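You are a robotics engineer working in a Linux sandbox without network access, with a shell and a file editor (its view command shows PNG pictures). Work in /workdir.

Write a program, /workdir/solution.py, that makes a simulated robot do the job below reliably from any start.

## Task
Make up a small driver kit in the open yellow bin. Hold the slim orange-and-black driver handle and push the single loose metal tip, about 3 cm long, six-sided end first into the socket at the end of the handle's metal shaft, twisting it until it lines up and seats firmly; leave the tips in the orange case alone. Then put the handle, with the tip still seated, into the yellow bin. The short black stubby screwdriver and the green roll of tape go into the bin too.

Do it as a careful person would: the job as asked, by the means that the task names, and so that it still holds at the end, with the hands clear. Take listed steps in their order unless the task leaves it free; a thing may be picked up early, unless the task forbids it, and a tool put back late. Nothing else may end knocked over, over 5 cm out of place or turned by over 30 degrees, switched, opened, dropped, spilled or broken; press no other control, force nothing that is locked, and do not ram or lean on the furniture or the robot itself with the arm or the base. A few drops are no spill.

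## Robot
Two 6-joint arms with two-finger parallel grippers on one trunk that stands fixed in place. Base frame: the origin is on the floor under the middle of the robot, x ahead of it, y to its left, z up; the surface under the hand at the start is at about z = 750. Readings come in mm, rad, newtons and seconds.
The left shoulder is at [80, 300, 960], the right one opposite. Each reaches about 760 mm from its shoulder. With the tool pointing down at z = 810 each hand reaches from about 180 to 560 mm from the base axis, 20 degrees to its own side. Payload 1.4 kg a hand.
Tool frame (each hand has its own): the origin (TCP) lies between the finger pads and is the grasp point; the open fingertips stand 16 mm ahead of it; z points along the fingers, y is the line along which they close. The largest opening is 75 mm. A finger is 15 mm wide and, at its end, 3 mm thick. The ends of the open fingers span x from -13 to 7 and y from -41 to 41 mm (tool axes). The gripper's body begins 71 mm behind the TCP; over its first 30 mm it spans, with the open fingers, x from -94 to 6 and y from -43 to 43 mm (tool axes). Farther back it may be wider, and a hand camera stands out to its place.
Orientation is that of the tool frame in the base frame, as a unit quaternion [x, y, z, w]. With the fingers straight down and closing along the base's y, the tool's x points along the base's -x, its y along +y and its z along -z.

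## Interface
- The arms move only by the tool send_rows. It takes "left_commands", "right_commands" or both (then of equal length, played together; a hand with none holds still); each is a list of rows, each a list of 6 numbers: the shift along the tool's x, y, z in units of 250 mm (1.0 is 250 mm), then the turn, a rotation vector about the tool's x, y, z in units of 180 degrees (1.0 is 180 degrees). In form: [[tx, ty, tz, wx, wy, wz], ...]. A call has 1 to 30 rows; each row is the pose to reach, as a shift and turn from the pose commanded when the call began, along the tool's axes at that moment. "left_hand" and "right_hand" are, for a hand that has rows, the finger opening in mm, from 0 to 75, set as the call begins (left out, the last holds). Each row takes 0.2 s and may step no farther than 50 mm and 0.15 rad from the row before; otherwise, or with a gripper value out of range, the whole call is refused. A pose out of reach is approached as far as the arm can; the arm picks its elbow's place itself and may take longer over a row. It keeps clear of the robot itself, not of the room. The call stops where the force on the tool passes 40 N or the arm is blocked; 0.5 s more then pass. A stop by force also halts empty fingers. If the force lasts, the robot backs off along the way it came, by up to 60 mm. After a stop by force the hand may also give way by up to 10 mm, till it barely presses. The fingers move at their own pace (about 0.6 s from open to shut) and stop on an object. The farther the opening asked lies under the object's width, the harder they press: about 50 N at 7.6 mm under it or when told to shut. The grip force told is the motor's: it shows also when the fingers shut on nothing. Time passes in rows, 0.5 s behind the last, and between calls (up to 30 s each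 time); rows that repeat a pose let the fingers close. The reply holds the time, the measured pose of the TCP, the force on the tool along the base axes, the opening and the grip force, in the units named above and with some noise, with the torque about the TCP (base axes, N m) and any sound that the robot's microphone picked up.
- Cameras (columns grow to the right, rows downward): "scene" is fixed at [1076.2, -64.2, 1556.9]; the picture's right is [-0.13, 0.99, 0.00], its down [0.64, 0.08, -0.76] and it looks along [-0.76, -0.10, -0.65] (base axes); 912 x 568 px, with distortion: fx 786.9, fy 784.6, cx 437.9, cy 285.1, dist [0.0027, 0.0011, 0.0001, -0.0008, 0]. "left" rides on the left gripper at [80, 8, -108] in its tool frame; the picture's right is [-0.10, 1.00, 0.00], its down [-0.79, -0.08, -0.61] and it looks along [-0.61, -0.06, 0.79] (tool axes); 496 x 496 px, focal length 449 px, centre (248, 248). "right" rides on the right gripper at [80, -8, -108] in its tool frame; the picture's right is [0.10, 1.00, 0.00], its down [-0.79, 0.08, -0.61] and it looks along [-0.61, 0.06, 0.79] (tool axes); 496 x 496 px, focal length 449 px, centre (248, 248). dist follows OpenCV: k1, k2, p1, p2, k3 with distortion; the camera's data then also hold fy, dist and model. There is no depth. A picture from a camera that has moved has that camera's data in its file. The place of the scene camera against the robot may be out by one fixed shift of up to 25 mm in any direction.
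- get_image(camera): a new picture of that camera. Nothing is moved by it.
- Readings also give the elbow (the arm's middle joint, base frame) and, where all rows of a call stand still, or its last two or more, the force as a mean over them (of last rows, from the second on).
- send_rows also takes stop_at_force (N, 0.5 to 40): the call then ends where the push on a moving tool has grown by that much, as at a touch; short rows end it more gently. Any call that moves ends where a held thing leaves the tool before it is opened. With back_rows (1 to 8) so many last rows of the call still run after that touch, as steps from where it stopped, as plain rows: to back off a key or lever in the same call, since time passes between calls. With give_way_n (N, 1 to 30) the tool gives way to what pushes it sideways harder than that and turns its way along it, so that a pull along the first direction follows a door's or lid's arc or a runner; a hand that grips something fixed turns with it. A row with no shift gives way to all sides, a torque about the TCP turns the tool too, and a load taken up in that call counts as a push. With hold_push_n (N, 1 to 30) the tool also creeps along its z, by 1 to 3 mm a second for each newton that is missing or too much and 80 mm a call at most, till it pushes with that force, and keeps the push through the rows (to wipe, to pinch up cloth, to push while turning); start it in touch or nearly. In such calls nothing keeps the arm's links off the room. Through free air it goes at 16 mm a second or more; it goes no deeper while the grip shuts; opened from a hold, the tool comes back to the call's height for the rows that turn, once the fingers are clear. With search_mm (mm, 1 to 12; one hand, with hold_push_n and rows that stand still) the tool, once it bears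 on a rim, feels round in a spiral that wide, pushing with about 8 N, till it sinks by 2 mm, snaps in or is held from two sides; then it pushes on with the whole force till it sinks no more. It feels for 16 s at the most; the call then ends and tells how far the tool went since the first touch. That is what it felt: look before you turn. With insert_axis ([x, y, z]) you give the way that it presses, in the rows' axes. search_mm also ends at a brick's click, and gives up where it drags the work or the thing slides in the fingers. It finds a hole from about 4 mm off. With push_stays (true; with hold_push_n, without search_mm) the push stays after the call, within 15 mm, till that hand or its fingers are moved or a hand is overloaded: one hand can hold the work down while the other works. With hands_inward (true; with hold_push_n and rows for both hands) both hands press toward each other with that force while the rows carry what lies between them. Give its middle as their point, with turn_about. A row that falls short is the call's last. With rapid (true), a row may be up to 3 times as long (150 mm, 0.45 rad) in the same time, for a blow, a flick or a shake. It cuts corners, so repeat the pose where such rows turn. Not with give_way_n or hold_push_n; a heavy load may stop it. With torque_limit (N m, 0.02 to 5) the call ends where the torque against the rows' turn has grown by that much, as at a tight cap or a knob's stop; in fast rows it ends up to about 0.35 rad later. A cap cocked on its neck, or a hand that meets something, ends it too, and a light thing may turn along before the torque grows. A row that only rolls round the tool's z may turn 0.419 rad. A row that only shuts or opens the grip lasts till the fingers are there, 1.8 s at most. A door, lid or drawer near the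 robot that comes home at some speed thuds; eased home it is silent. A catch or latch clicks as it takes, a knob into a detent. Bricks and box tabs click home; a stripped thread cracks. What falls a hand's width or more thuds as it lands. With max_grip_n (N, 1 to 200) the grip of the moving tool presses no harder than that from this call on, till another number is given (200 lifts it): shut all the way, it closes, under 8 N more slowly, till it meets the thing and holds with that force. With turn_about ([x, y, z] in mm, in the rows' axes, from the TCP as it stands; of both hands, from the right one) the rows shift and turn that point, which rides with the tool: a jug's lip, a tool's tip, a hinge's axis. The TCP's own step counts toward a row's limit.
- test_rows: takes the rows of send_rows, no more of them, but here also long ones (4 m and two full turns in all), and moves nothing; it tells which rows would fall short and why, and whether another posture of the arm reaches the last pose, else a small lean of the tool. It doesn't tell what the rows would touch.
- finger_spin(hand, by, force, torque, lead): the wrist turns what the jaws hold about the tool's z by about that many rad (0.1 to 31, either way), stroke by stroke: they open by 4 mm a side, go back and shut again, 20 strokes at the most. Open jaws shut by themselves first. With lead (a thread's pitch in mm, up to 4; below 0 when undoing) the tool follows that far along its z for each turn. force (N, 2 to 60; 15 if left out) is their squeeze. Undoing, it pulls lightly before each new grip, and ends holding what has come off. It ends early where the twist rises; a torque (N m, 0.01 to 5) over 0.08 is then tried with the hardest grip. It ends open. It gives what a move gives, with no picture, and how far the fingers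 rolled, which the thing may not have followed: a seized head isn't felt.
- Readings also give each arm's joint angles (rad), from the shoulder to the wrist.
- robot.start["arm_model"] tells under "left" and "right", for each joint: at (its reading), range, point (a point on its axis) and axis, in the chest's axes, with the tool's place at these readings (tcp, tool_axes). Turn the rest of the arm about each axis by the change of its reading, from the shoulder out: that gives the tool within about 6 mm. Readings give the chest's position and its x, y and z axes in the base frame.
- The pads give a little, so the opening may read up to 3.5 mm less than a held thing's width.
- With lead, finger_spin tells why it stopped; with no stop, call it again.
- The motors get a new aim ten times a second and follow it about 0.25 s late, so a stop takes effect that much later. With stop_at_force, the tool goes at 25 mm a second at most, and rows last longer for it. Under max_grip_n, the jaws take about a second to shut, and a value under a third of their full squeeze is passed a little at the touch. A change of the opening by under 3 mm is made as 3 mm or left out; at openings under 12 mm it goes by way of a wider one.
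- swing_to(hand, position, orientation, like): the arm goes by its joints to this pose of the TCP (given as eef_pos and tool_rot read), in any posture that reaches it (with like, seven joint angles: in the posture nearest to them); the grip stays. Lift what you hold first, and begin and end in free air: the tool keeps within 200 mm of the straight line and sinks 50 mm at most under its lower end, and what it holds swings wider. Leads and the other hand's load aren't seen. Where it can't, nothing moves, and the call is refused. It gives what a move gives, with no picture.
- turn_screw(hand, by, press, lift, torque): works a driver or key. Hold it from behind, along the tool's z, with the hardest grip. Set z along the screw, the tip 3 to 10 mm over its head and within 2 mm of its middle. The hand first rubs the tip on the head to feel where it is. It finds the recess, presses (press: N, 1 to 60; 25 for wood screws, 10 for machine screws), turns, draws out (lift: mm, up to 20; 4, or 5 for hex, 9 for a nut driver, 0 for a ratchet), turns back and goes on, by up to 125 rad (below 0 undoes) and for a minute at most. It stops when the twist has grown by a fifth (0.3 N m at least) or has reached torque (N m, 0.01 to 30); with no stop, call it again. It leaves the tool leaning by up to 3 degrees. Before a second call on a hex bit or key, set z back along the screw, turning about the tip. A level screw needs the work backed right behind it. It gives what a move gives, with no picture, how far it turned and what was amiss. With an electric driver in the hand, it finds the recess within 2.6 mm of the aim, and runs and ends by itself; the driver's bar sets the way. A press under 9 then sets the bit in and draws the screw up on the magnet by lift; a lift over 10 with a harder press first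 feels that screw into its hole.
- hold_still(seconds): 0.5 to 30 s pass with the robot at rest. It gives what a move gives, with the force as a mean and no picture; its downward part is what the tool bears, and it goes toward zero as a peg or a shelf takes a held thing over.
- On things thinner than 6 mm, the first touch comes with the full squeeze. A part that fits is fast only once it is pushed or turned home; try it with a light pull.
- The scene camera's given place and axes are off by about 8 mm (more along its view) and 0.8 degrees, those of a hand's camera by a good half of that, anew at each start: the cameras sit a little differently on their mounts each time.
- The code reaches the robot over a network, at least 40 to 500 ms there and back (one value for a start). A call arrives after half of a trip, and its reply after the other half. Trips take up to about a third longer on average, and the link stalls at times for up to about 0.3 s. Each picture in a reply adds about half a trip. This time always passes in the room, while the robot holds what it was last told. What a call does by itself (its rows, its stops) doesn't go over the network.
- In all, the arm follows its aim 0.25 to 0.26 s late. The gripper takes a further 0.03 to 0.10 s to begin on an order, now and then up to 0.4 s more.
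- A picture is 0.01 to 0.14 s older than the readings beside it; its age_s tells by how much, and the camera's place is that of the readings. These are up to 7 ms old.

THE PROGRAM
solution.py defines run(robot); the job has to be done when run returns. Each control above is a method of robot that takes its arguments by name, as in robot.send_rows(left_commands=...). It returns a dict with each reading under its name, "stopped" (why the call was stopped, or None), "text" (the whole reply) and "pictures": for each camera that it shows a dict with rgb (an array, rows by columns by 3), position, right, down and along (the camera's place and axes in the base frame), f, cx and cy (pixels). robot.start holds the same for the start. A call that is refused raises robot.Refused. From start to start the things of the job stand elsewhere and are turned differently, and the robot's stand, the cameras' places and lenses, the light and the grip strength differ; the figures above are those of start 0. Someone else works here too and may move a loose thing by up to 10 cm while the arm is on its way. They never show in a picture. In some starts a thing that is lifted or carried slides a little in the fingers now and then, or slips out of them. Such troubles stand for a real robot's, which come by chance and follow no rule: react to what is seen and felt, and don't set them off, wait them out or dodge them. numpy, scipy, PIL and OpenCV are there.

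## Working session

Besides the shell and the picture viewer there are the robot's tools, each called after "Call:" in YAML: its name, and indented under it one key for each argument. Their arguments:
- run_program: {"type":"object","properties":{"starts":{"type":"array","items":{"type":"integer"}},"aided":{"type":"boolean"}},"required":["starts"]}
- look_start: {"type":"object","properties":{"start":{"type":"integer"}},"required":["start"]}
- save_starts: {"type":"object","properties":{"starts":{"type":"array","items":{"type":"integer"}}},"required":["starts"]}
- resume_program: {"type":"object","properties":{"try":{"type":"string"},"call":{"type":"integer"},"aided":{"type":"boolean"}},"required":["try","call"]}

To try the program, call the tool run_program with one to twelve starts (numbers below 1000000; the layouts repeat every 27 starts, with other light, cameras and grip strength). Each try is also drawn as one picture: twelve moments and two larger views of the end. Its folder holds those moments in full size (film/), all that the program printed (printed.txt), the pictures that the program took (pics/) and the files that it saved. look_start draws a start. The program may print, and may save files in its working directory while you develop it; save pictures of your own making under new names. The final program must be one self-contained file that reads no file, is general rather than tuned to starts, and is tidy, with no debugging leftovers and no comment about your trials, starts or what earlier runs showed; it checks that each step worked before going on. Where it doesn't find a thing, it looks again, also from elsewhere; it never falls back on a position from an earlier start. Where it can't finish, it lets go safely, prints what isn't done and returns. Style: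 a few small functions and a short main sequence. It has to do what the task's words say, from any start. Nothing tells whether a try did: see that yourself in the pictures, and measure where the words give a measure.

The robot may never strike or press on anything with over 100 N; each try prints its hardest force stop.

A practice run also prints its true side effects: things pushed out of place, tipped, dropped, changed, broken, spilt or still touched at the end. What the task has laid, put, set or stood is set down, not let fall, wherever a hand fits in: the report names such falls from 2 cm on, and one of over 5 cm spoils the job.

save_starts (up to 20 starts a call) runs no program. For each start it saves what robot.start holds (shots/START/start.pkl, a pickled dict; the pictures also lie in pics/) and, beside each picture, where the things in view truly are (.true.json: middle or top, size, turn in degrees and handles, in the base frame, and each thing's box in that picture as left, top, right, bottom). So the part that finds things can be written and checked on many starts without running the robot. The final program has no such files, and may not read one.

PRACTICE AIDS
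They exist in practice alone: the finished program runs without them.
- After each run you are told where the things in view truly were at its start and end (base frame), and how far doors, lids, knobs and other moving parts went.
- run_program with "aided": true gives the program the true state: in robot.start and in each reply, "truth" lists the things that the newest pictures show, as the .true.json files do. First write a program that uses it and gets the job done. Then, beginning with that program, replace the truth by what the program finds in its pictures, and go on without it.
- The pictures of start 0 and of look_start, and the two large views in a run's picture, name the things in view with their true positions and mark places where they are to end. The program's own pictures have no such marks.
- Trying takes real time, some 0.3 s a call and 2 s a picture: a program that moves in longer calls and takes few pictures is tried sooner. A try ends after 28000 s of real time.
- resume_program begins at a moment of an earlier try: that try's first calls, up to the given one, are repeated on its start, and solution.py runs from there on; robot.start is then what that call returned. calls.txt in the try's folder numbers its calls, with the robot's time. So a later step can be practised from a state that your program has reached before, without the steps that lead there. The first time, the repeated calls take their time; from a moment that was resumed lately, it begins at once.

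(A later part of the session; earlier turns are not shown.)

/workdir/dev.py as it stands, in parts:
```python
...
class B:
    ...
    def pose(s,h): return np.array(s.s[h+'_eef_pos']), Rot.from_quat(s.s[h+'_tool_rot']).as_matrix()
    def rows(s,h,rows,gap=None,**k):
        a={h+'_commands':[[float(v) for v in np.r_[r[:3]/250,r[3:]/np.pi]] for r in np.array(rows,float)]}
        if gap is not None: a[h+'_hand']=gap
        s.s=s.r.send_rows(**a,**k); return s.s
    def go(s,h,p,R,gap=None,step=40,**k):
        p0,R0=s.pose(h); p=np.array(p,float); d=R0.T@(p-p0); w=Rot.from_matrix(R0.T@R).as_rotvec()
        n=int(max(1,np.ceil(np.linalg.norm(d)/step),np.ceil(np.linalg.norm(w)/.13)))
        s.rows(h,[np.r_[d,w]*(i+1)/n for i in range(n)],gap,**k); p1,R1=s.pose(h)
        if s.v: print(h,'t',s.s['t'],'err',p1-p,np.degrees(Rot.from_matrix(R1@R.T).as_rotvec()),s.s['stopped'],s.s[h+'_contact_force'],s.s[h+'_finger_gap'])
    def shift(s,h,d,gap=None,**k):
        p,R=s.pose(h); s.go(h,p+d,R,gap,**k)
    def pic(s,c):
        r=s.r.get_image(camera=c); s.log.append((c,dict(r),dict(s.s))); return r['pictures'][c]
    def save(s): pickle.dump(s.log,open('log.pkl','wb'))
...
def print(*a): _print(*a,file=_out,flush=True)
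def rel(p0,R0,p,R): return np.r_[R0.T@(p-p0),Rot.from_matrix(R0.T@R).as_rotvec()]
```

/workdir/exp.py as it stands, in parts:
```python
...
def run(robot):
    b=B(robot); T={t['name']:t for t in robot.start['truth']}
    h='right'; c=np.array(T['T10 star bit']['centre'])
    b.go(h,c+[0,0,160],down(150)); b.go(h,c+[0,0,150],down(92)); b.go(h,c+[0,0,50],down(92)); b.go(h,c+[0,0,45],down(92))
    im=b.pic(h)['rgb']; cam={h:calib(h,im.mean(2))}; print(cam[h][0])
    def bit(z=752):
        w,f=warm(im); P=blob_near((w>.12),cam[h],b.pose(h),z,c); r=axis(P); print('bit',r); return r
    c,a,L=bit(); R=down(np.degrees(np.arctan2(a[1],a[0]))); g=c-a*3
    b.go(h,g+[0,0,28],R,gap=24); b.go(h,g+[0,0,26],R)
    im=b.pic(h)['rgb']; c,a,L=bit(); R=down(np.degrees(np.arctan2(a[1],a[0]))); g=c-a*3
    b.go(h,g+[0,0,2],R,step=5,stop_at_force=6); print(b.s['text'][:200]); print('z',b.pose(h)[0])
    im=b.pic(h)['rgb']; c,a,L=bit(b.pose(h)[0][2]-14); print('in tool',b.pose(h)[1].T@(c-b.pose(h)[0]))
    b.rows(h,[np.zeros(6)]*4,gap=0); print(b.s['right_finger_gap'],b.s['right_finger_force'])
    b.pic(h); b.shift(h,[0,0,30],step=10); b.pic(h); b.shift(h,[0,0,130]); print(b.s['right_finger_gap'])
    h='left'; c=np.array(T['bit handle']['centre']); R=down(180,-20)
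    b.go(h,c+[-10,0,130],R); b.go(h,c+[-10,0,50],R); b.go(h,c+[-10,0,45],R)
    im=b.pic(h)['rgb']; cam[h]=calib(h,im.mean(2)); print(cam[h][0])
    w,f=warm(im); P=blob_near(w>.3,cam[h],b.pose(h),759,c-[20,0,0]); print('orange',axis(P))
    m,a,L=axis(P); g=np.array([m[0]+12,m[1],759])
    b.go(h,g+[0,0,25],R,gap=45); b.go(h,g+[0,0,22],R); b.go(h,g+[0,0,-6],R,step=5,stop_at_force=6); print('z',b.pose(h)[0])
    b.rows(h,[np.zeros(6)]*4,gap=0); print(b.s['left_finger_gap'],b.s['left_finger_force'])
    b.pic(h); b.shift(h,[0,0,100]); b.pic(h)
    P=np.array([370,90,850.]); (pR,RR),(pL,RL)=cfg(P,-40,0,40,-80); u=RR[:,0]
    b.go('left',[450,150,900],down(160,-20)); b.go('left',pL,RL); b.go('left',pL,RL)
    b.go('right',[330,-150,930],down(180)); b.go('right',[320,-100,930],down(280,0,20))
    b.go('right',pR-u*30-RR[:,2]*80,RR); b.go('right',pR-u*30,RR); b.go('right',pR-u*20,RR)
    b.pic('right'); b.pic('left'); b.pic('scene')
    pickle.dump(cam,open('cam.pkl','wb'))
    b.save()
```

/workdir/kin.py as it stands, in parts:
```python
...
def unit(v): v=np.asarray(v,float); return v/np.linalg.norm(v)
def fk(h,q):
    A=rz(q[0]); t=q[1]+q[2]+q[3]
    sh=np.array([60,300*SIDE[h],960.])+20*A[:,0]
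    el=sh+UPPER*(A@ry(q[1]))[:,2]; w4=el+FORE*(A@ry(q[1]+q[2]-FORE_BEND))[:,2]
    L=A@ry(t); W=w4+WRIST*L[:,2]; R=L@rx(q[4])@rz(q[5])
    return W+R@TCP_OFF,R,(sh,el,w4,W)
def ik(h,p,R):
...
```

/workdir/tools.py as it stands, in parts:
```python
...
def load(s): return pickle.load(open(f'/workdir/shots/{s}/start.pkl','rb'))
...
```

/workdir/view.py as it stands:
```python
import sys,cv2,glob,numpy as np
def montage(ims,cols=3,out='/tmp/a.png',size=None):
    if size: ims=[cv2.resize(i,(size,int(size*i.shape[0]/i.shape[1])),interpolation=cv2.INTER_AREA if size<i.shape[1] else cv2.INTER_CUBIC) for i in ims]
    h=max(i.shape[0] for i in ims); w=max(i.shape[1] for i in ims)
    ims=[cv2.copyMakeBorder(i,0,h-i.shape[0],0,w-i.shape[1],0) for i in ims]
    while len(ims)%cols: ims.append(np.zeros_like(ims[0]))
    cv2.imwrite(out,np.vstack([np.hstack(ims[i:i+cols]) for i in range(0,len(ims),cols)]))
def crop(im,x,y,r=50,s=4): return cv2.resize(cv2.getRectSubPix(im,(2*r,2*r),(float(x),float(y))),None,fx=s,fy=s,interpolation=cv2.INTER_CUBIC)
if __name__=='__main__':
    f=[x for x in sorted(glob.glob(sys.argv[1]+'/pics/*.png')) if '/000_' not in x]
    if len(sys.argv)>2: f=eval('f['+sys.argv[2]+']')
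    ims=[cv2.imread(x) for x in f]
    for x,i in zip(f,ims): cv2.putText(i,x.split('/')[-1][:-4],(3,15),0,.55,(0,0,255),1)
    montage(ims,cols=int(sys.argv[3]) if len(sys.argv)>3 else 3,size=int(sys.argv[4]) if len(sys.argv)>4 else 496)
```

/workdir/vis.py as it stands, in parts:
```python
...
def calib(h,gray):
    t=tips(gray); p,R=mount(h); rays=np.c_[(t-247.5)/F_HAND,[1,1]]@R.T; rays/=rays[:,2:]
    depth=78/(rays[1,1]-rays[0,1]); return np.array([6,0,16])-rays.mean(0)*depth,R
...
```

View /tmp/a.png

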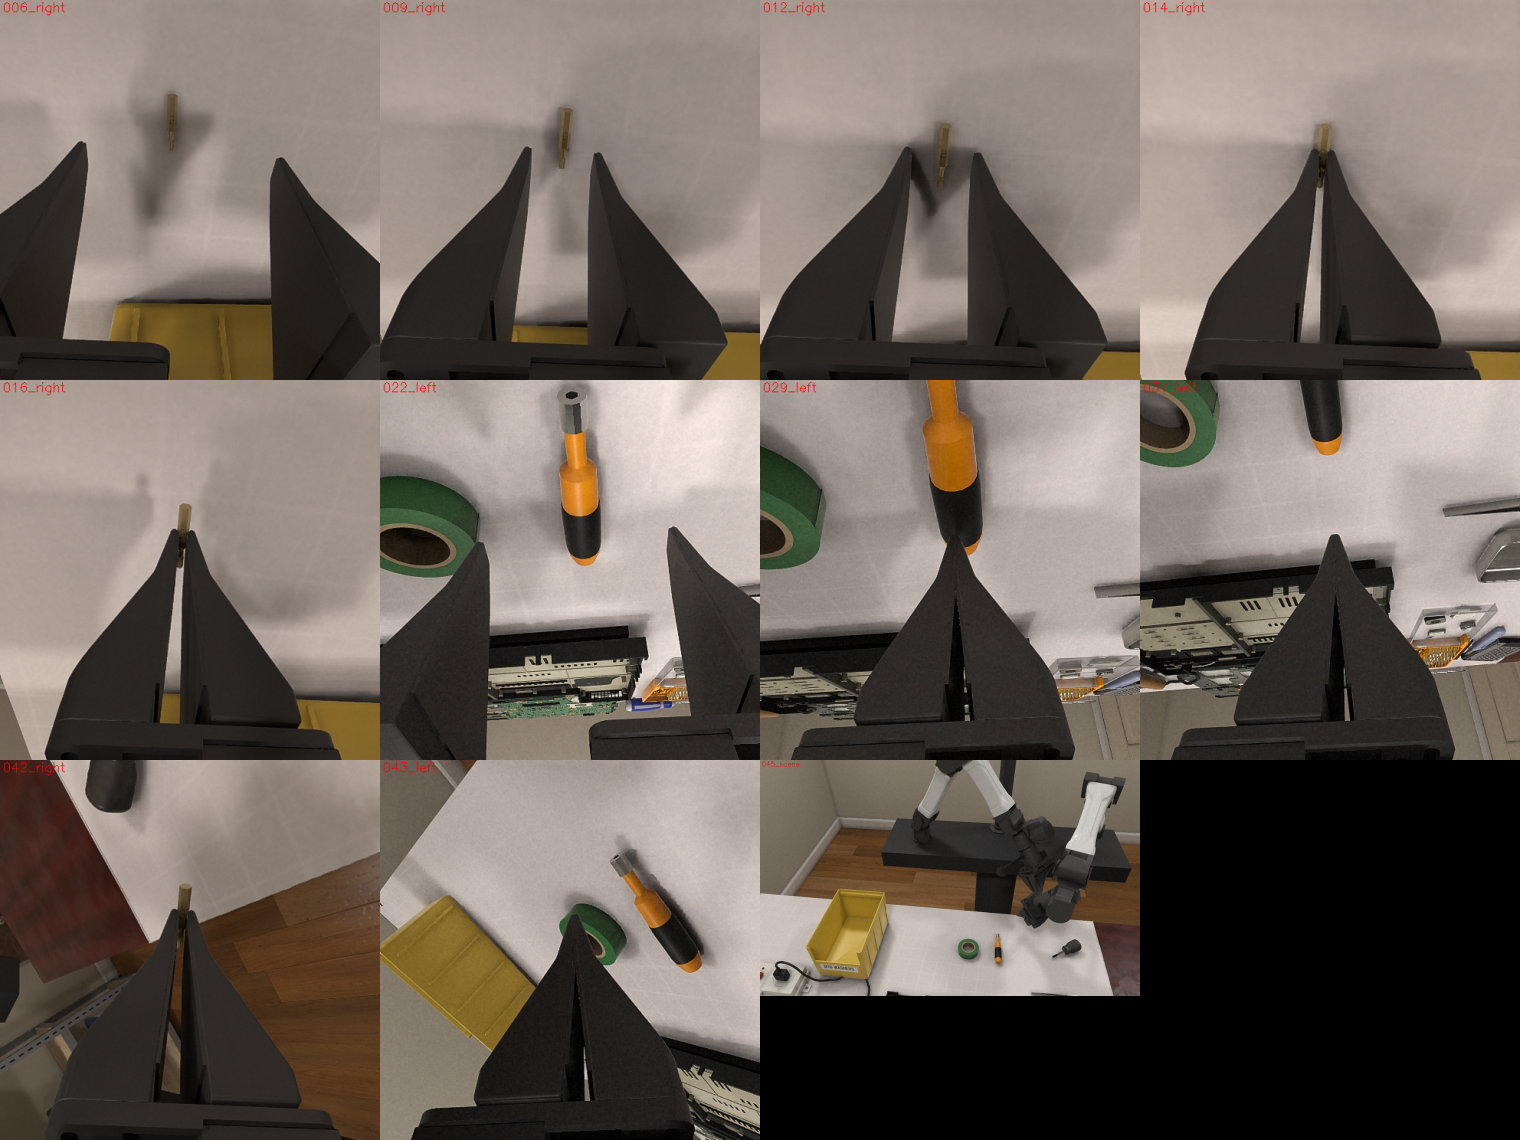

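```bash
cd /workdir; python3 - <<'E'
s=open('exp.py').read()
s=s.replace("""    b.go(h,c+[-10,0,130],R); b.go(h,c+[-10,0,50],R); b.go(h,c+[-10,0,45],R)
    im=b.pic(h)['rgb']; cam[h]=calib(h,im.mean(2)); print(cam[h][0])""","""    b.go(h,c+[-70,70,100],R); g0=b.pic(h)['rgb'].mean(2); b.go(h,c+[-10,0,100],R); b.go(h,c+[-10,0,50],R); b.go(h,c+[-10,0,45],R)
    im=b.pic(h)['rgb']; cam[h]=calib(h,np.maximum(g0,im.mean(2))); print(cam[h][0])""")
s=s.replace("w>.3,cam[h],b.pose(h),759,c-[20,0,0]","w>.3,cam[h],b.pose(h),762,c-[20,0,0]").replace("g=np.array([m[0]+12,m[1],759])","g=np.array([m[0]+14,m[1],759])")
s=s.replace("b.go(h,g+[0,0,-6],R,step=5,stop_at_force=6); print('z',b.pose(h)[0])","b.go(h,g+[0,0,14],R); b.rows(h,[np.zeros(6)]*8,hold_push_n=4,insert_axis=list(R.T@[0,0,-1.])); print('z',b.pose(h)[0],b.s['t'],b.s['stopped'],b.s['left_contact_force'],b.s['text'][-300:])")
open('exp.py','w').write(s)
E
cat kin.py vis.py dev.py exp.py > solution.py
```

```text
(no output)
```

Call:
run_program:
  starts: [0]
  aided: true

```text
start 0: the program ran to its end; ended at 53 s after 40 calls; force stops 0; side effects: bit is still touched; bit handle is still touched; picture: runs/007_start0/film.png
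truly, at the start (base frame, mm): bit handle middle [470.0, 0.0, 759.0], turned -90.0 degrees; parts bin middle [507.0, -428.0, 816.0], turned 91.0 degrees; insulating tape middle [485.0, -86.0, 759.0], turned -180.0 degrees; stubby screwdriver middle [458.0, 200.0, 766.0], turned -57.0 degrees; T10 star bit middle [430.0, -215.0, 752.0], turned -90.0 degrees; tweezers leg middle [602.0, 153.0, 754.0], turned to -0.0 degrees (shut 0.0, open 6.0); small plastic cup middle [650.0, 380.0, 772.0], turned 90.0 degrees; tweezers middle [608.0, 156.0, 754.0], turned 90.0 degrees; steel parts dish middle [680.0, 200.0, 759.0], turned 86.0 degrees; soldering iron plug middle [665.0, -570.0, 807.0], turned 90.0 degrees; soldering iron cord middle [781.0, -377.0, 778.0]; disc drive tray middle [783.0, -404.0, 764.0], slid to 0.0 (shut 0.0, open 95.0); laptop bottom shell middle [781.0, -117.0, 775.0], turned 90.0 degrees; disc drive middle [794.0, -407.0, 765.0], turned 97.0 degrees; palm rest middle [802.0, -411.0, 756.0], turned 90.0 degrees; laptop display middle [796.0, -131.0, 758.0], turned 90.0 degrees
truly, at the end (base frame, mm): bit handle middle [402.0, 59.0, 845.0], turned -130.0 degrees; parts bin middle [507.0, -428.0, 816.0], turned 91.0 degrees; insulating tape middle [485.0, -86.0, 759.0], turned -180.0 degrees; stubby screwdriver middle [458.0, 200.0, 766.0], turned -57.0 degrees; T10 star bit middle [338.0, 116.0, 852.0], turned -128.0 degrees; tweezers leg middle [602.0, 153.0, 754.0], turned to -0.0 degrees (shut 0.0, open 6.0); tweezers middle [608.0, 156.0, 754.0], turned 90.0 degrees; laptop bottom shell middle [781.0, -117.0, 775.0], turned 90.0 degrees; laptop display middle [796.0, -131.0, 758.0], turned 90.0 degrees
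truly, parts that move: tweezers leg turns from 0 (shut) to 6 (open) degrees: -0 at the start, -0 to -0 on the way, -0 at the end; disc drive tray slides from 0 (shut) to 95 (open) mm: 0 at the start, 0 to 0 on the way, 0 at the end; bit case lid turns from 0 (shut) to 180 (open) degrees: 180 at the start, 180 to 180 on the way, 180 at the end
```

```bash
cd /workdir; d=$(ls -d runs/* | tail -1); tail -n +22 $d/out.txt | cut -c1-200; python3 view.py $d 6: 3 496; tail -3 $d/calls.txt
```

```text
right t 16.0 err [-4.1 -1.  -6.7] [-0.11  0.89  0.  ] None [-2.9, 0.5, -1.2] 3.1
right t 18.1 err [0.5 1.1 0. ] [ 0.01 -0.16  0.08] None [-1.2, 0.1, -2.0] 3.1
3.1
left t 20.1 err [-3.6  1.3  0.9] [ 0.21  0.19 -0.54] None [-5.0, 5.7, 0.0] 74.9
left t 22.1 err [4.8 1.1 3.3] [-0.44 -0.39  0.5 ] None [4.1, -3.2, 0.8] 74.9
left t 23.3 err [ 1.6 -1.4  3.5] [-0.38 -0.39  0.17] None [2.7, -1.4, 1.5] 74.9
left t 24.4 err [-0.8  1.1 -1.9] [0.23 0.3  0.04] None [0.9, -0.7, 0.1] 74.9
[  79.04    5.18 -101.97]
orange (array([453.38,   2.83, 762.  ]), array([ 1.  , -0.02,  0.  ]), np.float64(45.99243248257356))
left t 26.4 err [-2.98 -2.23  0.6 ] [ 0.15 -0.04 -0.21] None [-2.3, 1.5, 1.5] 44.9
left t 27.4 err [-0.88  1.27 -1.2 ] [0.34 0.19 0.06] None [-5.7, 3.6, 1.6] 44.9
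left t 28.4 err [ 2.72 -1.03  1.5 ] [-0.13 -0.28  0.09] None [-4.6, 2.6, 1.3] 44.9
z [471.6   0.  765. ] 30.8 None [-0.9, -0.5, 5.4] 
right_finger_force: 49.8
right_joint angles: [0.112, 0.394, 0.0, 1.597, 1.157, 1.569, 1.609]
right_elbow: [181.0, -286.0, 1203.9]
left joints allow a turn about the tool's z of: [2.793, -1.396]
chest position: [-0.0, 0.0, 959.9]
chest axes: [[1.0, 0.0, 0.0001], [0.0, 1.0, 0.0], [-0.0001, 0.0, 1.0]]
17.6 50.0
left t 34.4 err [ -4.3   3.5 -25.9] [ 1.53  2.09 -0.08] None [5.7, -4.7, -1.4] 17.6
left t 36.6 err [ 2.1 -1.   3. ] [-0.62 -0.46  0.5 ] None [6.6, -3.0, 0.0] 17.6
left t 38.6 err [-4.15  3.38  5.36] [ 0.55 -0.49 -0.2 ] None [-3.3, 0.5, 0.8] 17.6
left t 39.7 err [-0.15  0.38 -1.04] [ 0.08  0.01 -0.28] None [-5.1, 0.8, 1.6] 17.6
right t 42.9 err [ 3.2 -0.4  2. ] [ 0.23 -0.46 -0.8 ] None [4.0, 1.4, -0.1] 3.1
right t 46.6 err [-2.5  0.6  0.2] [-0.37  0.35  0.32] None [2.5, 1.9, -1.0] 3.1
right t 48.6 err [ 0.98 -2.48  5.99] [ 0.45 -0.56 -0.36] None [0.8, 0.4, 1.2] 3.1
right t 50.0 err [-3.58 -0.17 -1.82] [-0.37 -0.05  0.48] None [-3.4, -5.9, 2.2] 3.1
right t 51.2 err [-0.14  2.75 -0.62] [ 0.23 -0.19  0.28] None [0.4, -2.1, 2.5] 3.1
38 51.5 s get_image
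39 52.0 s get_image
40 52.4 s get_image
```

View /tmp/a.png

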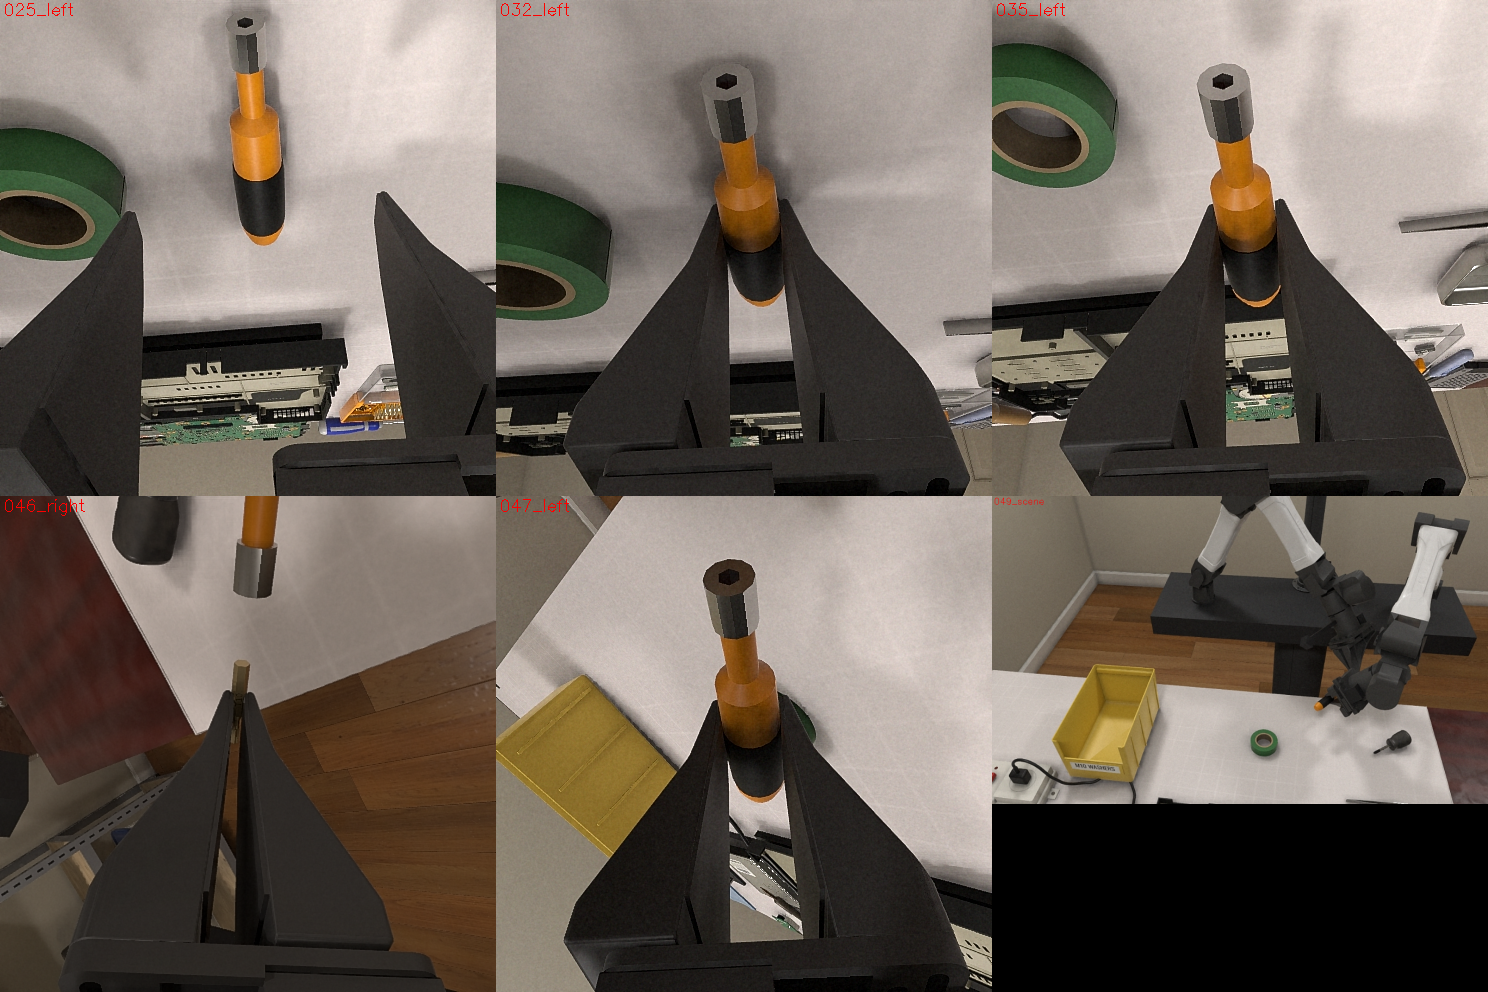

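```bash
cd /workdir; cp exp.py exp_pick.py; cat > exp.py <<'E'
def run(robot):
    b=B(robot)
    print(b.s['right_joint angles'],b.s['left_joint angles'])
    b.shift('right',-b.pose('right')[1][:,0]*15)
    rng=np.random.default_rng(0)
    def trial(h,name,mk,n=9,**kw):
        E=[]; tot=np.zeros(3)
        for i in range(n):
            d=rng.uniform(-.6,.6,3) if i else np.zeros(3); tot+=d
            p0,R0=b.pose(h); q=ik(h,p0,R0)
            rows=[rel(p0,R0,*fk(h,q+dq)[:2])+np.r_[d,0,0,0] for dq in mk(h,q)]
            b.rows(h,rows,**kw); p,R=b.pose(h)
            if b.s['stopped']: print(b.s['stopped'])
            if i==0: pa,Ra=p,R
            E.append(np.r_[Ra.T@(p-pa)-tot,np.degrees(Rot.from_matrix(Ra.T@R).as_rotvec())])
        print(h,name,'std',np.std(E[1:],0),'mean',np.mean(E[1:],0)); print(np.array(E)[:,:3].T)
    D=np.array([1,1,-1,1,1,1])*np.array([.025,.025,.025,.04,.04,.04])
    for h in ('right','left'):
        sg=-1 if h=='right' else 1
        trial(h,'back fast',lambda h,q:[D,D,0*D])
        trial(h,'back slow',lambda h,q:[D,D]+[D*k for k in np.linspace(.8,0,5)])
        trial(h,'dither',lambda h,q:[D*(-1)**i*k for i,k in enumerate(np.linspace(1,0,12))])
        def ax(L):
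            def f(h,q):
                p,R,_=fk(h,q); return [ik(h,p-R[:,0]*s,R)-q for s in L]
            return f
        trial(h,'axial fast',ax((20,20,0)))
        trial(h,'axial',ax((20,20,16,12,8,4,0)))
    b.save()
E
cat kin.py vis.py dev.py exp.py > solution.py
```

```text
(no output)
```

Call:
resume_program:
  try: "007_start0"
  call: 40

```text
start 0: the program ran to its end; ended at 242 s after 91 calls; force stops 0; side effects: bit is still touched; bit handle is still touched; picture: runs/008_start0/film.png
truly, at the start (base frame, mm): bit handle middle [470.0, 0.0, 759.0], turned -90.0 degrees; parts bin middle [507.0, -428.0, 816.0], turned 91.0 degrees; insulating tape middle [485.0, -86.0, 759.0], turned -180.0 degrees; stubby screwdriver middle [458.0, 200.0, 766.0], turned -57.0 degrees; T10 star bit middle [430.0, -215.0, 752.0], turned -90.0 degrees; tweezers leg middle [602.0, 153.0, 754.0], turned to -0.0 degrees (shut 0.0, open 6.0); small plastic cup middle [650.0, 380.0, 772.0], turned 90.0 degrees; tweezers middle [608.0, 156.0, 754.0], turned 90.0 degrees; steel parts dish middle [680.0, 200.0, 759.0], turned 86.0 degrees; soldering iron plug middle [665.0, -570.0, 807.0], turned 90.0 degrees; soldering iron cord middle [781.0, -377.0, 778.0]; disc drive tray middle [783.0, -404.0, 764.0], slid to 0.0 (shut 0.0, open 95.0); laptop bottom shell middle [781.0, -117.0, 775.0], turned 90.0 degrees; disc drive middle [794.0, -407.0, 765.0], turned 97.0 degrees; palm rest middle [802.0, -411.0, 756.0], turned 90.0 degrees; laptop display middle [796.0, -131.0, 758.0], turned 90.0 degrees
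truly, at the end (base frame, mm): bit handle middle [399.0, 59.0, 837.0], turned -130.0 degrees; parts bin middle [507.0, -428.0, 816.0], turned 91.0 degrees; insulating tape middle [485.0, -86.0, 759.0], turned -180.0 degrees; stubby screwdriver middle [458.0, 200.0, 766.0], turned -57.0 degrees; T10 star bit middle [325.0, 121.0, 843.0], turned -129.0 degrees; tweezers leg middle [602.0, 153.0, 754.0], turned to -0.0 degrees (shut 0.0, open 6.0); tweezers middle [608.0, 156.0, 754.0], turned 90.0 degrees; steel parts dish middle [680.0, 200.0, 759.0], turned 86.0 degrees; small plastic cup middle [650.0, 380.0, 772.0], turned 90.0 degrees; laptop bottom shell middle [781.0, -117.0, 775.0], turned 90.0 degrees; laptop display middle [796.0, -131.0, 758.0], turned 90.0 degrees; laptop speaker middle [833.0, 124.0, 756.0], turned 105.0 degrees; modem card middle [828.0, 165.0, 754.0], turned 78.0 degrees
truly, parts that move: tweezers leg turns from 0 (shut) to 6 (open) degrees: -0 at the start, -0 to -0 on the way, -0 at the end; disc drive tray slides from 0 (shut) to 95 (open) mm: 0 at the start, 0 to 0 on the way, 0 at the end; bit case lid turns from 0 (shut) to 180 (open) degrees: 180 at the start, 180 to 180 on the way, 180 at the end
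```

```bash
cd /workdir; d=$(ls -d runs/* | tail -1); cat $d/out.txt | cut -c1-200
```

```text
[1.114, 0.49, 0.0, 1.953, 0.01, 1.723, -1.388] [0.335, 0.703, 0.0, 1.525, 0.771, 0.815, -0.183]
right t 53.6 err [ 0.41 -1.72  1.01] [0.21 0.07 0.34] None [-0.5, -3.9, 1.0] 3.1
right back fast std [0.33 0.65 0.24 0.12 0.14 0.05] mean [ 0.44  1.84  0.68 -0.02 -0.1   0.07]
[[0.   0.66 0.19 0.03 0.03 0.82 0.96 0.32 0.54]
 [0.   2.8  2.42 1.61 1.85 0.97 1.04 2.58 1.47]
 [0.   0.82 0.57 0.44 1.05 0.42 0.46 1.   0.66]]
right back slow std [0.15 0.91 0.43 0.1  0.12 0.17] mean [ 0.03 -0.05  0.35 -0.08 -0.27 -0.14]
[[ 0.   -0.03  0.12 -0.24  0.24  0.08  0.04  0.18 -0.13]
 [ 0.   -1.09 -1.68  0.92  1.22  0.29 -0.07 -0.31  0.32]
 [ 0.   -0.1  -0.36  0.63  0.6   0.32  0.12  0.47  1.12]]
right dither std [0.3  0.68 0.23 0.15 0.09 0.14] mean [-0.61 -0.65  0.01 -0.   -0.01 -0.14]
[[ 0.   -0.57 -1.01 -0.19 -1.07 -0.36 -0.5  -0.36 -0.82]
 [ 0.   -1.27 -1.34  0.33 -0.77  0.2  -1.01  0.04 -1.36]
 [ 0.   -0.14  0.08  0.   -0.22  0.15 -0.02  0.52 -0.25]]
right axial fast std [0.45 1.25 0.43 0.14 0.06 0.05] mean [ 0.15 -0.68  0.51 -0.05 -0.05  0.03]
[[ 0.   -0.28  0.8  -0.76  0.17  0.17  0.17  0.49  0.45]
 [ 0.   -1.86 -0.98 -0.89 -2.27 -0.79 -1.18  0.71  1.81]
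 [ 0.   -0.21  0.3   0.74  0.21  0.31  0.49  1.24  0.99]]
right axial std [0.23 0.46 0.31 0.1  0.03 0.03] mean [ 0.43 -0.07  0.03  0.06 -0.02  0.02]
[[ 0.    0.17  0.7   0.37  0.31  0.77  0.09  0.58  0.51]
 [ 0.    0.18 -0.46  0.53  0.71 -0.46 -0.23 -0.23 -0.65]
 [ 0.   -0.31  0.43  0.52 -0.09 -0.4   0.16 -0.11  0.03]]
left back fast std [0.52 0.16 1.01 0.08 0.14 0.13] mean [ 0.23  0.23  0.78  0.18 -0.02 -0.1 ]
[[ 0.   -0.48 -0.44  0.36 -0.15  1.05  0.84  0.19  0.46]
 [ 0.    0.38  0.2   0.55  0.05  0.29  0.08  0.06  0.23]
 [ 0.   -0.44 -0.31 -0.49  0.66  1.73  1.96  1.11  1.98]]
left back slow std [0.82 0.48 1.1  0.13 0.12 0.17] mean [ 0.19  0.71  0.36 -0.21 -0.18  0.01]
[[ 0.    1.02  0.89 -0.83  0.42  0.73  0.86 -1.21 -0.39]
 [ 0.    0.86  0.88  0.27  1.17  1.22  1.18  0.04  0.03]
 [ 0.    1.08  1.66 -0.52  1.1   0.58  0.98 -2.02  0.  ]]
left dither std [0.65 0.55 0.46 0.07 0.23 0.1 ] mean [ 1.5  -0.13 -0.17  0.05  0.3  -0.17]
[[ 0.    2.15  1.96  0.8   1.56  0.92  2.66  0.78  1.21]
 [ 0.   -0.34 -0.28 -0.72  0.76 -0.01 -0.    0.56 -0.99]
 [ 0.   -0.61  0.32 -0.82  0.09 -0.66  0.18  0.45 -0.28]]
left axial fast std [0.65 0.76 0.55 0.08 0.1  0.11] mean [-0.72 -0.14 -0.43  0.03 -0.1  -0.11]
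[[ 0.   -0.39  0.26 -0.03 -1.14 -0.31 -1.39 -1.65 -1.1 ]
 [ 0.    0.34  0.24 -0.2  -1.89  0.49 -0.73  0.43  0.22]
 [ 0.    0.38 -1.1  -0.25 -1.38  0.07 -0.24 -0.72 -0.23]]
left axial std [0.29 0.4  0.35 0.01 0.04 0.07] mean [ 0.47 -0.22  0.06  0.02  0.04 -0.08]
[[ 0.    0.15  0.22  0.44  0.97  0.69  0.79  0.3   0.23]
 [ 0.    0.49 -0.46 -0.5  -0.87 -0.29  0.05  0.1  -0.31]
 [ 0.    0.27  0.3  -0.23 -0.43 -0.42  0.15  0.59  0.28]]
```

```bash
cd /workdir; cat > exp.py <<'E'
def run(robot):
    b=B(robot); h='right'
    p,R=b.pose(h)
    for i in range(2): b.go(h,p+R@[9,2,0],R)
    b.pic('right'); b.pic('left')
    for i in range(2): b.go(h,p+R@[15,2,0],R)
    b.pic('right'); b.pic('left')
    b.save()
E
cat kin.py vis.py dev.py exp.py > solution.py
```

```text
(no output)
```

Call:
resume_program:
  try: "007_start0"
  call: 40

```text
start 0: the program ran to its end; ended at 59 s after 8 calls; force stops 0; side effects: bit is still touched; bit handle is still touched; picture: runs/009_start0/film.png
truly, at the start (base frame, mm): bit handle middle [470.0, 0.0, 759.0], turned -90.0 degrees; parts bin middle [507.0, -428.0, 816.0], turned 91.0 degrees; insulating tape middle [485.0, -86.0, 759.0], turned -180.0 degrees; stubby screwdriver middle [458.0, 200.0, 766.0], turned -57.0 degrees; T10 star bit middle [430.0, -215.0, 752.0], turned -90.0 degrees; tweezers leg middle [602.0, 153.0, 754.0], turned to -0.0 degrees (shut 0.0, open 6.0); small plastic cup middle [650.0, 380.0, 772.0], turned 90.0 degrees; tweezers middle [608.0, 156.0, 754.0], turned 90.0 degrees; steel parts dish middle [680.0, 200.0, 759.0], turned 86.0 degrees; soldering iron plug middle [665.0, -570.0, 807.0], turned 90.0 degrees; soldering iron cord middle [781.0, -377.0, 778.0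]; disc drive tray middle [783.0, -404.0, 764.0], slid to 0.0 (shut 0.0, open 95.0); laptop bottom shell middle [781.0, -117.0, 775.0], turned 90.0 degrees; disc drive middle [794.0, -407.0, 765.0], turned 97.0 degrees; palm rest middle [802.0, -411.0, 756.0], turned 90.0 degrees; laptop display middle [796.0, -131.0, 758.0], turned 90.0 degrees
truly, at the end (base frame, mm): bit handle middle [402.0, 59.0, 845.0], turned -131.0 degrees; parts bin middle [507.0, -428.0, 816.0], turned 91.0 degrees; insulating tape middle [485.0, -86.0, 759.0], turned -180.0 degrees; stubby screwdriver middle [458.0, 200.0, 766.0], turned -57.0 degrees; T10 star bit middle [348.0, 105.0, 851.0], turned -128.0 degrees; tweezers leg middle [602.0, 153.0, 754.0], turned to -0.0 degrees (shut 0.0, open 6.0); tweezers middle [608.0, 156.0, 754.0], turned 90.0 degrees; laptop bottom shell middle [781.0, -117.0, 775.0], turned 90.0 degrees; laptop display middle [796.0, -131.0, 758.0], turned 90.0 degrees
truly, parts that move: tweezers leg turns from 0 (shut) to 6 (open) degrees: -0 at the start, -0 to -0 on the way, -0 at the end; disc drive tray slides from 0 (shut) to 95 (open) mm: 0 at the start, 0 to 0 on the way, 0 at the end
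```

```bash
cd /workdir; d=$(ls -d runs/* | tail -1); cat $d/out.txt | cut -c1-200; python3 -c "
from view import *; import pickle
L=pickle.load(open('$d/log.pkl','rb'))
I=[r['pictures'][c]['rgb'][:,:,::-1] for c,r,s in L]
montage([crop(I[2],245,140,85,4),crop(I[3],235,85,85,4)],2)"
```

```text
right t 53.6 err [-0.73  0.04 -2.81] [-0.38  0.34 -0.18] None [0.6, 2.4, 0.4] 3.1
right t 54.7 err [ 0.07 -0.46 -2.71] [-0.38  0.14  0.03] None [-1.1, 2.9, 0.0] 3.1
right t 56.5 err [ 0.77 -0.31 -1.42] [-0.2   0.08 -0.37] None [1.5, 4.4, -2.0] 3.1
right t 57.5 err [-0.13 -0.31  0.28] [-0.04  0.12  0.45] None [1.3, 4.8, -3.2] 3.1
```

View /tmp/a.png

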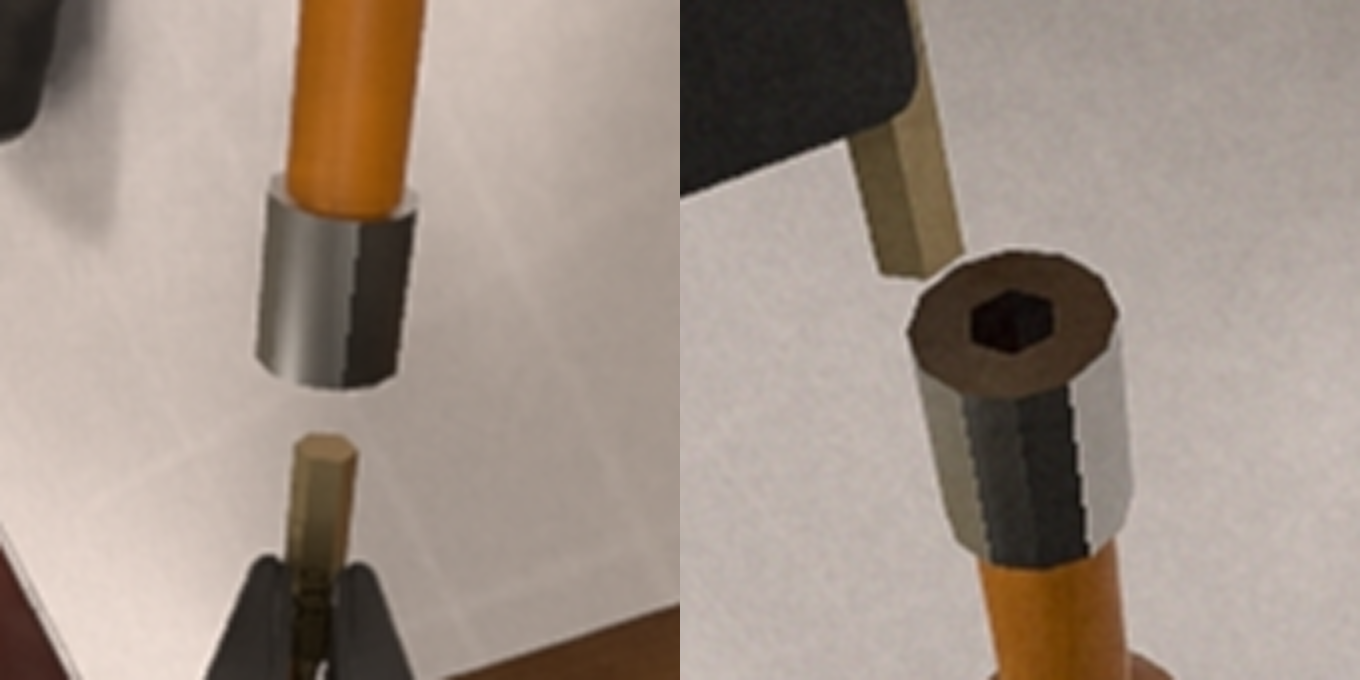

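```bash
cd /workdir; cat > fine.py <<'E'
from scipy import ndimage as ndi
class View:
    def __init__(s,rgb,origin,axes,f=449.4):
        s.origin,s.axes,s.f=origin,axes,f
        im=rgb.astype(np.float32); hi=im.max(2); sat=1-im.min(2)/(hi+1)
        pale=(sat<.3)&(hi>np.percentile(hi,60))&(hi<250)
        s.im=im/(np.median(im[pale],0) if pale.sum()>200 else np.full(3,170.)).astype(np.float32)
    def pixel(s,X):
        u=(X-s.origin)@s.axes; return u[...,:2]/u[...,2:]*s.f+247.5
    def sample(s,X):
        uv=s.pixel(X).astype(np.float32); return cv2.remap(s.im,uv,None,cv2.INTER_LINEAR,borderMode=cv2.BORDER_REPLICATE)
    def frame(s,X,d):
        n=unit(np.cross(d,X-s.origin)); return n,np.cross(d,n)
def warmth(c): return (c[...,0]-c[...,2])/(c[...,0]+c[...,2]+.1)
def hue(c): return (c[...,1]-c[...,2])/np.maximum(c[...,0]-c[...,2],.02)
def ramp(v,a,b): return np.clip((v-a)/(b-a),0,1)
def orange(c): return ramp(warmth(c),.3,.5)*ramp(hue(c),.72,.62)
def brass(c): return ramp(warmth(c),.05,.13)*ramp(warmth(c),.6,.45)*ramp(hue(c),.35,.55)
def strip(v,X,d,n,s,t): return v.sample(X+s[:,None,None]*d+t[None,:,None]*n)
def find_rod(v,X,d,colour,span,radius,reach):
    """coarse: lateral shift and slope"""
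    n,_=v.frame(X,d); t=np.arange(-reach-radius-2,reach+radius+2,.2); s=np.arange(*span,.5); best=(-1,)
    mid=X+d*s.mean()
    for a in np.radians(np.arange(-14,14.1,1.5)):
        e=d*np.cos(a)+n*np.sin(a); p=colour(strip(v,mid,e,n,s-s.mean(),t)).mean(0); k=int(radius/.2)
        inner=ndi.uniform_filter1d(p,2*k-1); flank=ndi.uniform_filter1d(p,6)
        sc=(inner-(np.roll(flank,k+5)+np.roll(flank,-k-5))/2)*(abs(t)<=reach); i=sc.argmax()
        if sc[i]>best[0]: best=(sc[i],mid+n*t[i]-e*s.mean(),e)
    return best
def fit_rod(v,X,d,parts,turn=4.):
    n,_=v.frame(X,d); mid=np.mean([p[:2] for p in parts]); best=(-1,); t=np.arange(-8,8.01,.05); off=np.arange(-1,1.01,.025)
    for a in np.radians(np.arange(-turn,turn+.01,.25)):
        e=d*np.cos(a)+n*np.sin(a); tot=0
        for s0,s1,r0,r1 in parts:
            prof=strip(v,X+d*mid,e,n,np.arange(s0,s1,.25)-mid,t).mean(0)
            g=np.sqrt(np.linalg.norm(ndi.gaussian_filter1d(prof,2.5,axis=0,order=1),axis=1)); r=np.arange(r0,r1,.025)[:,None]
            tot=tot+np.sqrt(np.interp(off+r,t,g)*np.interp(off-r,t,g)).max(0)
        i=tot.argmax()
        if tot[i]>best[0]: best=(tot[i],X+d*mid+n*off[i]-e*mid,e)
    return best
def colour_end(v,X,d,colour,radius,reach):
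    """where along +d the colour begins"""
    n,_=v.frame(X,d); s=np.arange(-reach-4,reach+4,.1)
    p=colour(strip(v,X,d,n,s,np.linspace(-.4,.4,7)*radius)).mean(1)
    k=np.r_[np.ones(30),-np.ones(30)]/30; sc=np.convolve(p,k,'same')*(abs(s)<=reach); i=sc.argmax(); return sc[i],s[i]
def hexagon(v,X,d,n,m):
    """hole centre and twist"""
    g=np.arange(-7,7.01,.1); im=v.sample(X+g[:,None,None]*m+g[None,:,None]*n).mean(2)
    return im,g
E
cat > /tmp/t.py <<'E'
import sys; sys.path.insert(0,'/workdir')
exec(''.join(open('/workdir/'+f).read() for f in ('kin.py','vis.py','fine.py')))
import pickle; from view import *
cam=pickle.load(open('runs/007_start0/cam.pkl','rb')); L=pickle.load(open('runs/009_start0/log.pkl','rb'))
def pose(s,h): return np.array(s[h+'_eef_pos']), Rot.from_quat(s[h+'_tool_rot']).as_matrix()
V={}
for c,r,s in L[2:]:
    p,R=pose(s,c); V[c]=View(r['pictures'][c]['rgb'],p+R@cam[c][0],R@cam[c][1])
pR,RR=pose(s,'right'); pL,RL=pose(s,'left')
B,db=pR+RR@[17,0,14],-RR[:,0]
a=np.array([np.cos(np.radians(20)),0,-np.sin(np.radians(20))]); S,ds=pL+RL@(a*52+[0,0,7]),-RL@a
out=[]
for h,v in V.items():
    r=find_rod(v,S,ds,orange,(16,27),4,10); print(h,'shaft',r); _,X,d=r
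    n,m=v.frame(X,d); print('m toward cam',m@unit(v.origin-X))
    print(' orange begins',colour_end(v,X+d*12+m*4,d,orange,4,10))
    out.append(cv2.resize(strip(v,X,d,n,np.arange(-14,36,.1),np.arange(-10,10,.1)),None,fx=1.4,fy=1.4))
    r=find_rod(v,B,db,brass,(2,8),2.2,10); print(h,'bit',r); _,X,d=r
    r=fit_rod(v,X,d,[(2,8,1.9,2.45)]); print(r); _,X,d=r; n,m=v.frame(X,d)
    print(' brass begins',colour_end(v,X,d,brass,2,8))
    out.append(cv2.resize(strip(v,X,d,n,np.arange(-20,30,.1),np.arange(-10,10,.1)),None,fx=1.4,fy=1.4))
out=[np.clip(o[:,:,::-1]*200,0,255).astype(np.uint8).copy() for o in out]
for o in out:
    for k in range(0,50,5): cv2.line(o,(0,k*14),(10,k*14),(0,0,255))
    for k in range(0,20): cv2.line(o,(k*14,0),(k*14,12 if k%5==0 else 5),(0,0,255))
montage(out,4)
E
python3 /tmp/t.py
```

```text
right shaft (np.float32(0.91063416), array([367.47,  92.33, 848.17]), array([ 0.78, -0.62,  0.03]))
m toward cam 0.8896292745145371
 orange begins (np.float64(0.9726076290011405), np.float64(3.7999999999999368))
right bit (np.float32(0.9957518), array([366.25,  93.64, 848.16]), array([-0.77,  0.64,  0.01]))
(np.float64(0.32399600689440683), array([366.25,  93.64, 848.16]), array([-0.77,  0.64,  0.  ]))
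 brass begins (np.float64(0.9799805162474513), np.float64(-0.30000000000004157))
left shaft (np.float32(0.8246321), array([370.28,  94.9 , 846.36]), array([ 0.64, -0.75,  0.15]))
m toward cam 0.8011337691209226
 orange begins (np.float64(0.842430418357253), np.float64(-1.8000000000000433))
left bit (np.float32(0.6660166), array([364.95,  92.24, 850.36]), array([-0.85,  0.49,  0.16]))
(np.float64(0.22651653802864408), array([364.84,  91.96, 850.78]), array([-0.84,  0.53,  0.1 ]))
 brass begins (np.float64(0.6938126623611123), np.float64(-4.400000000000027))
```

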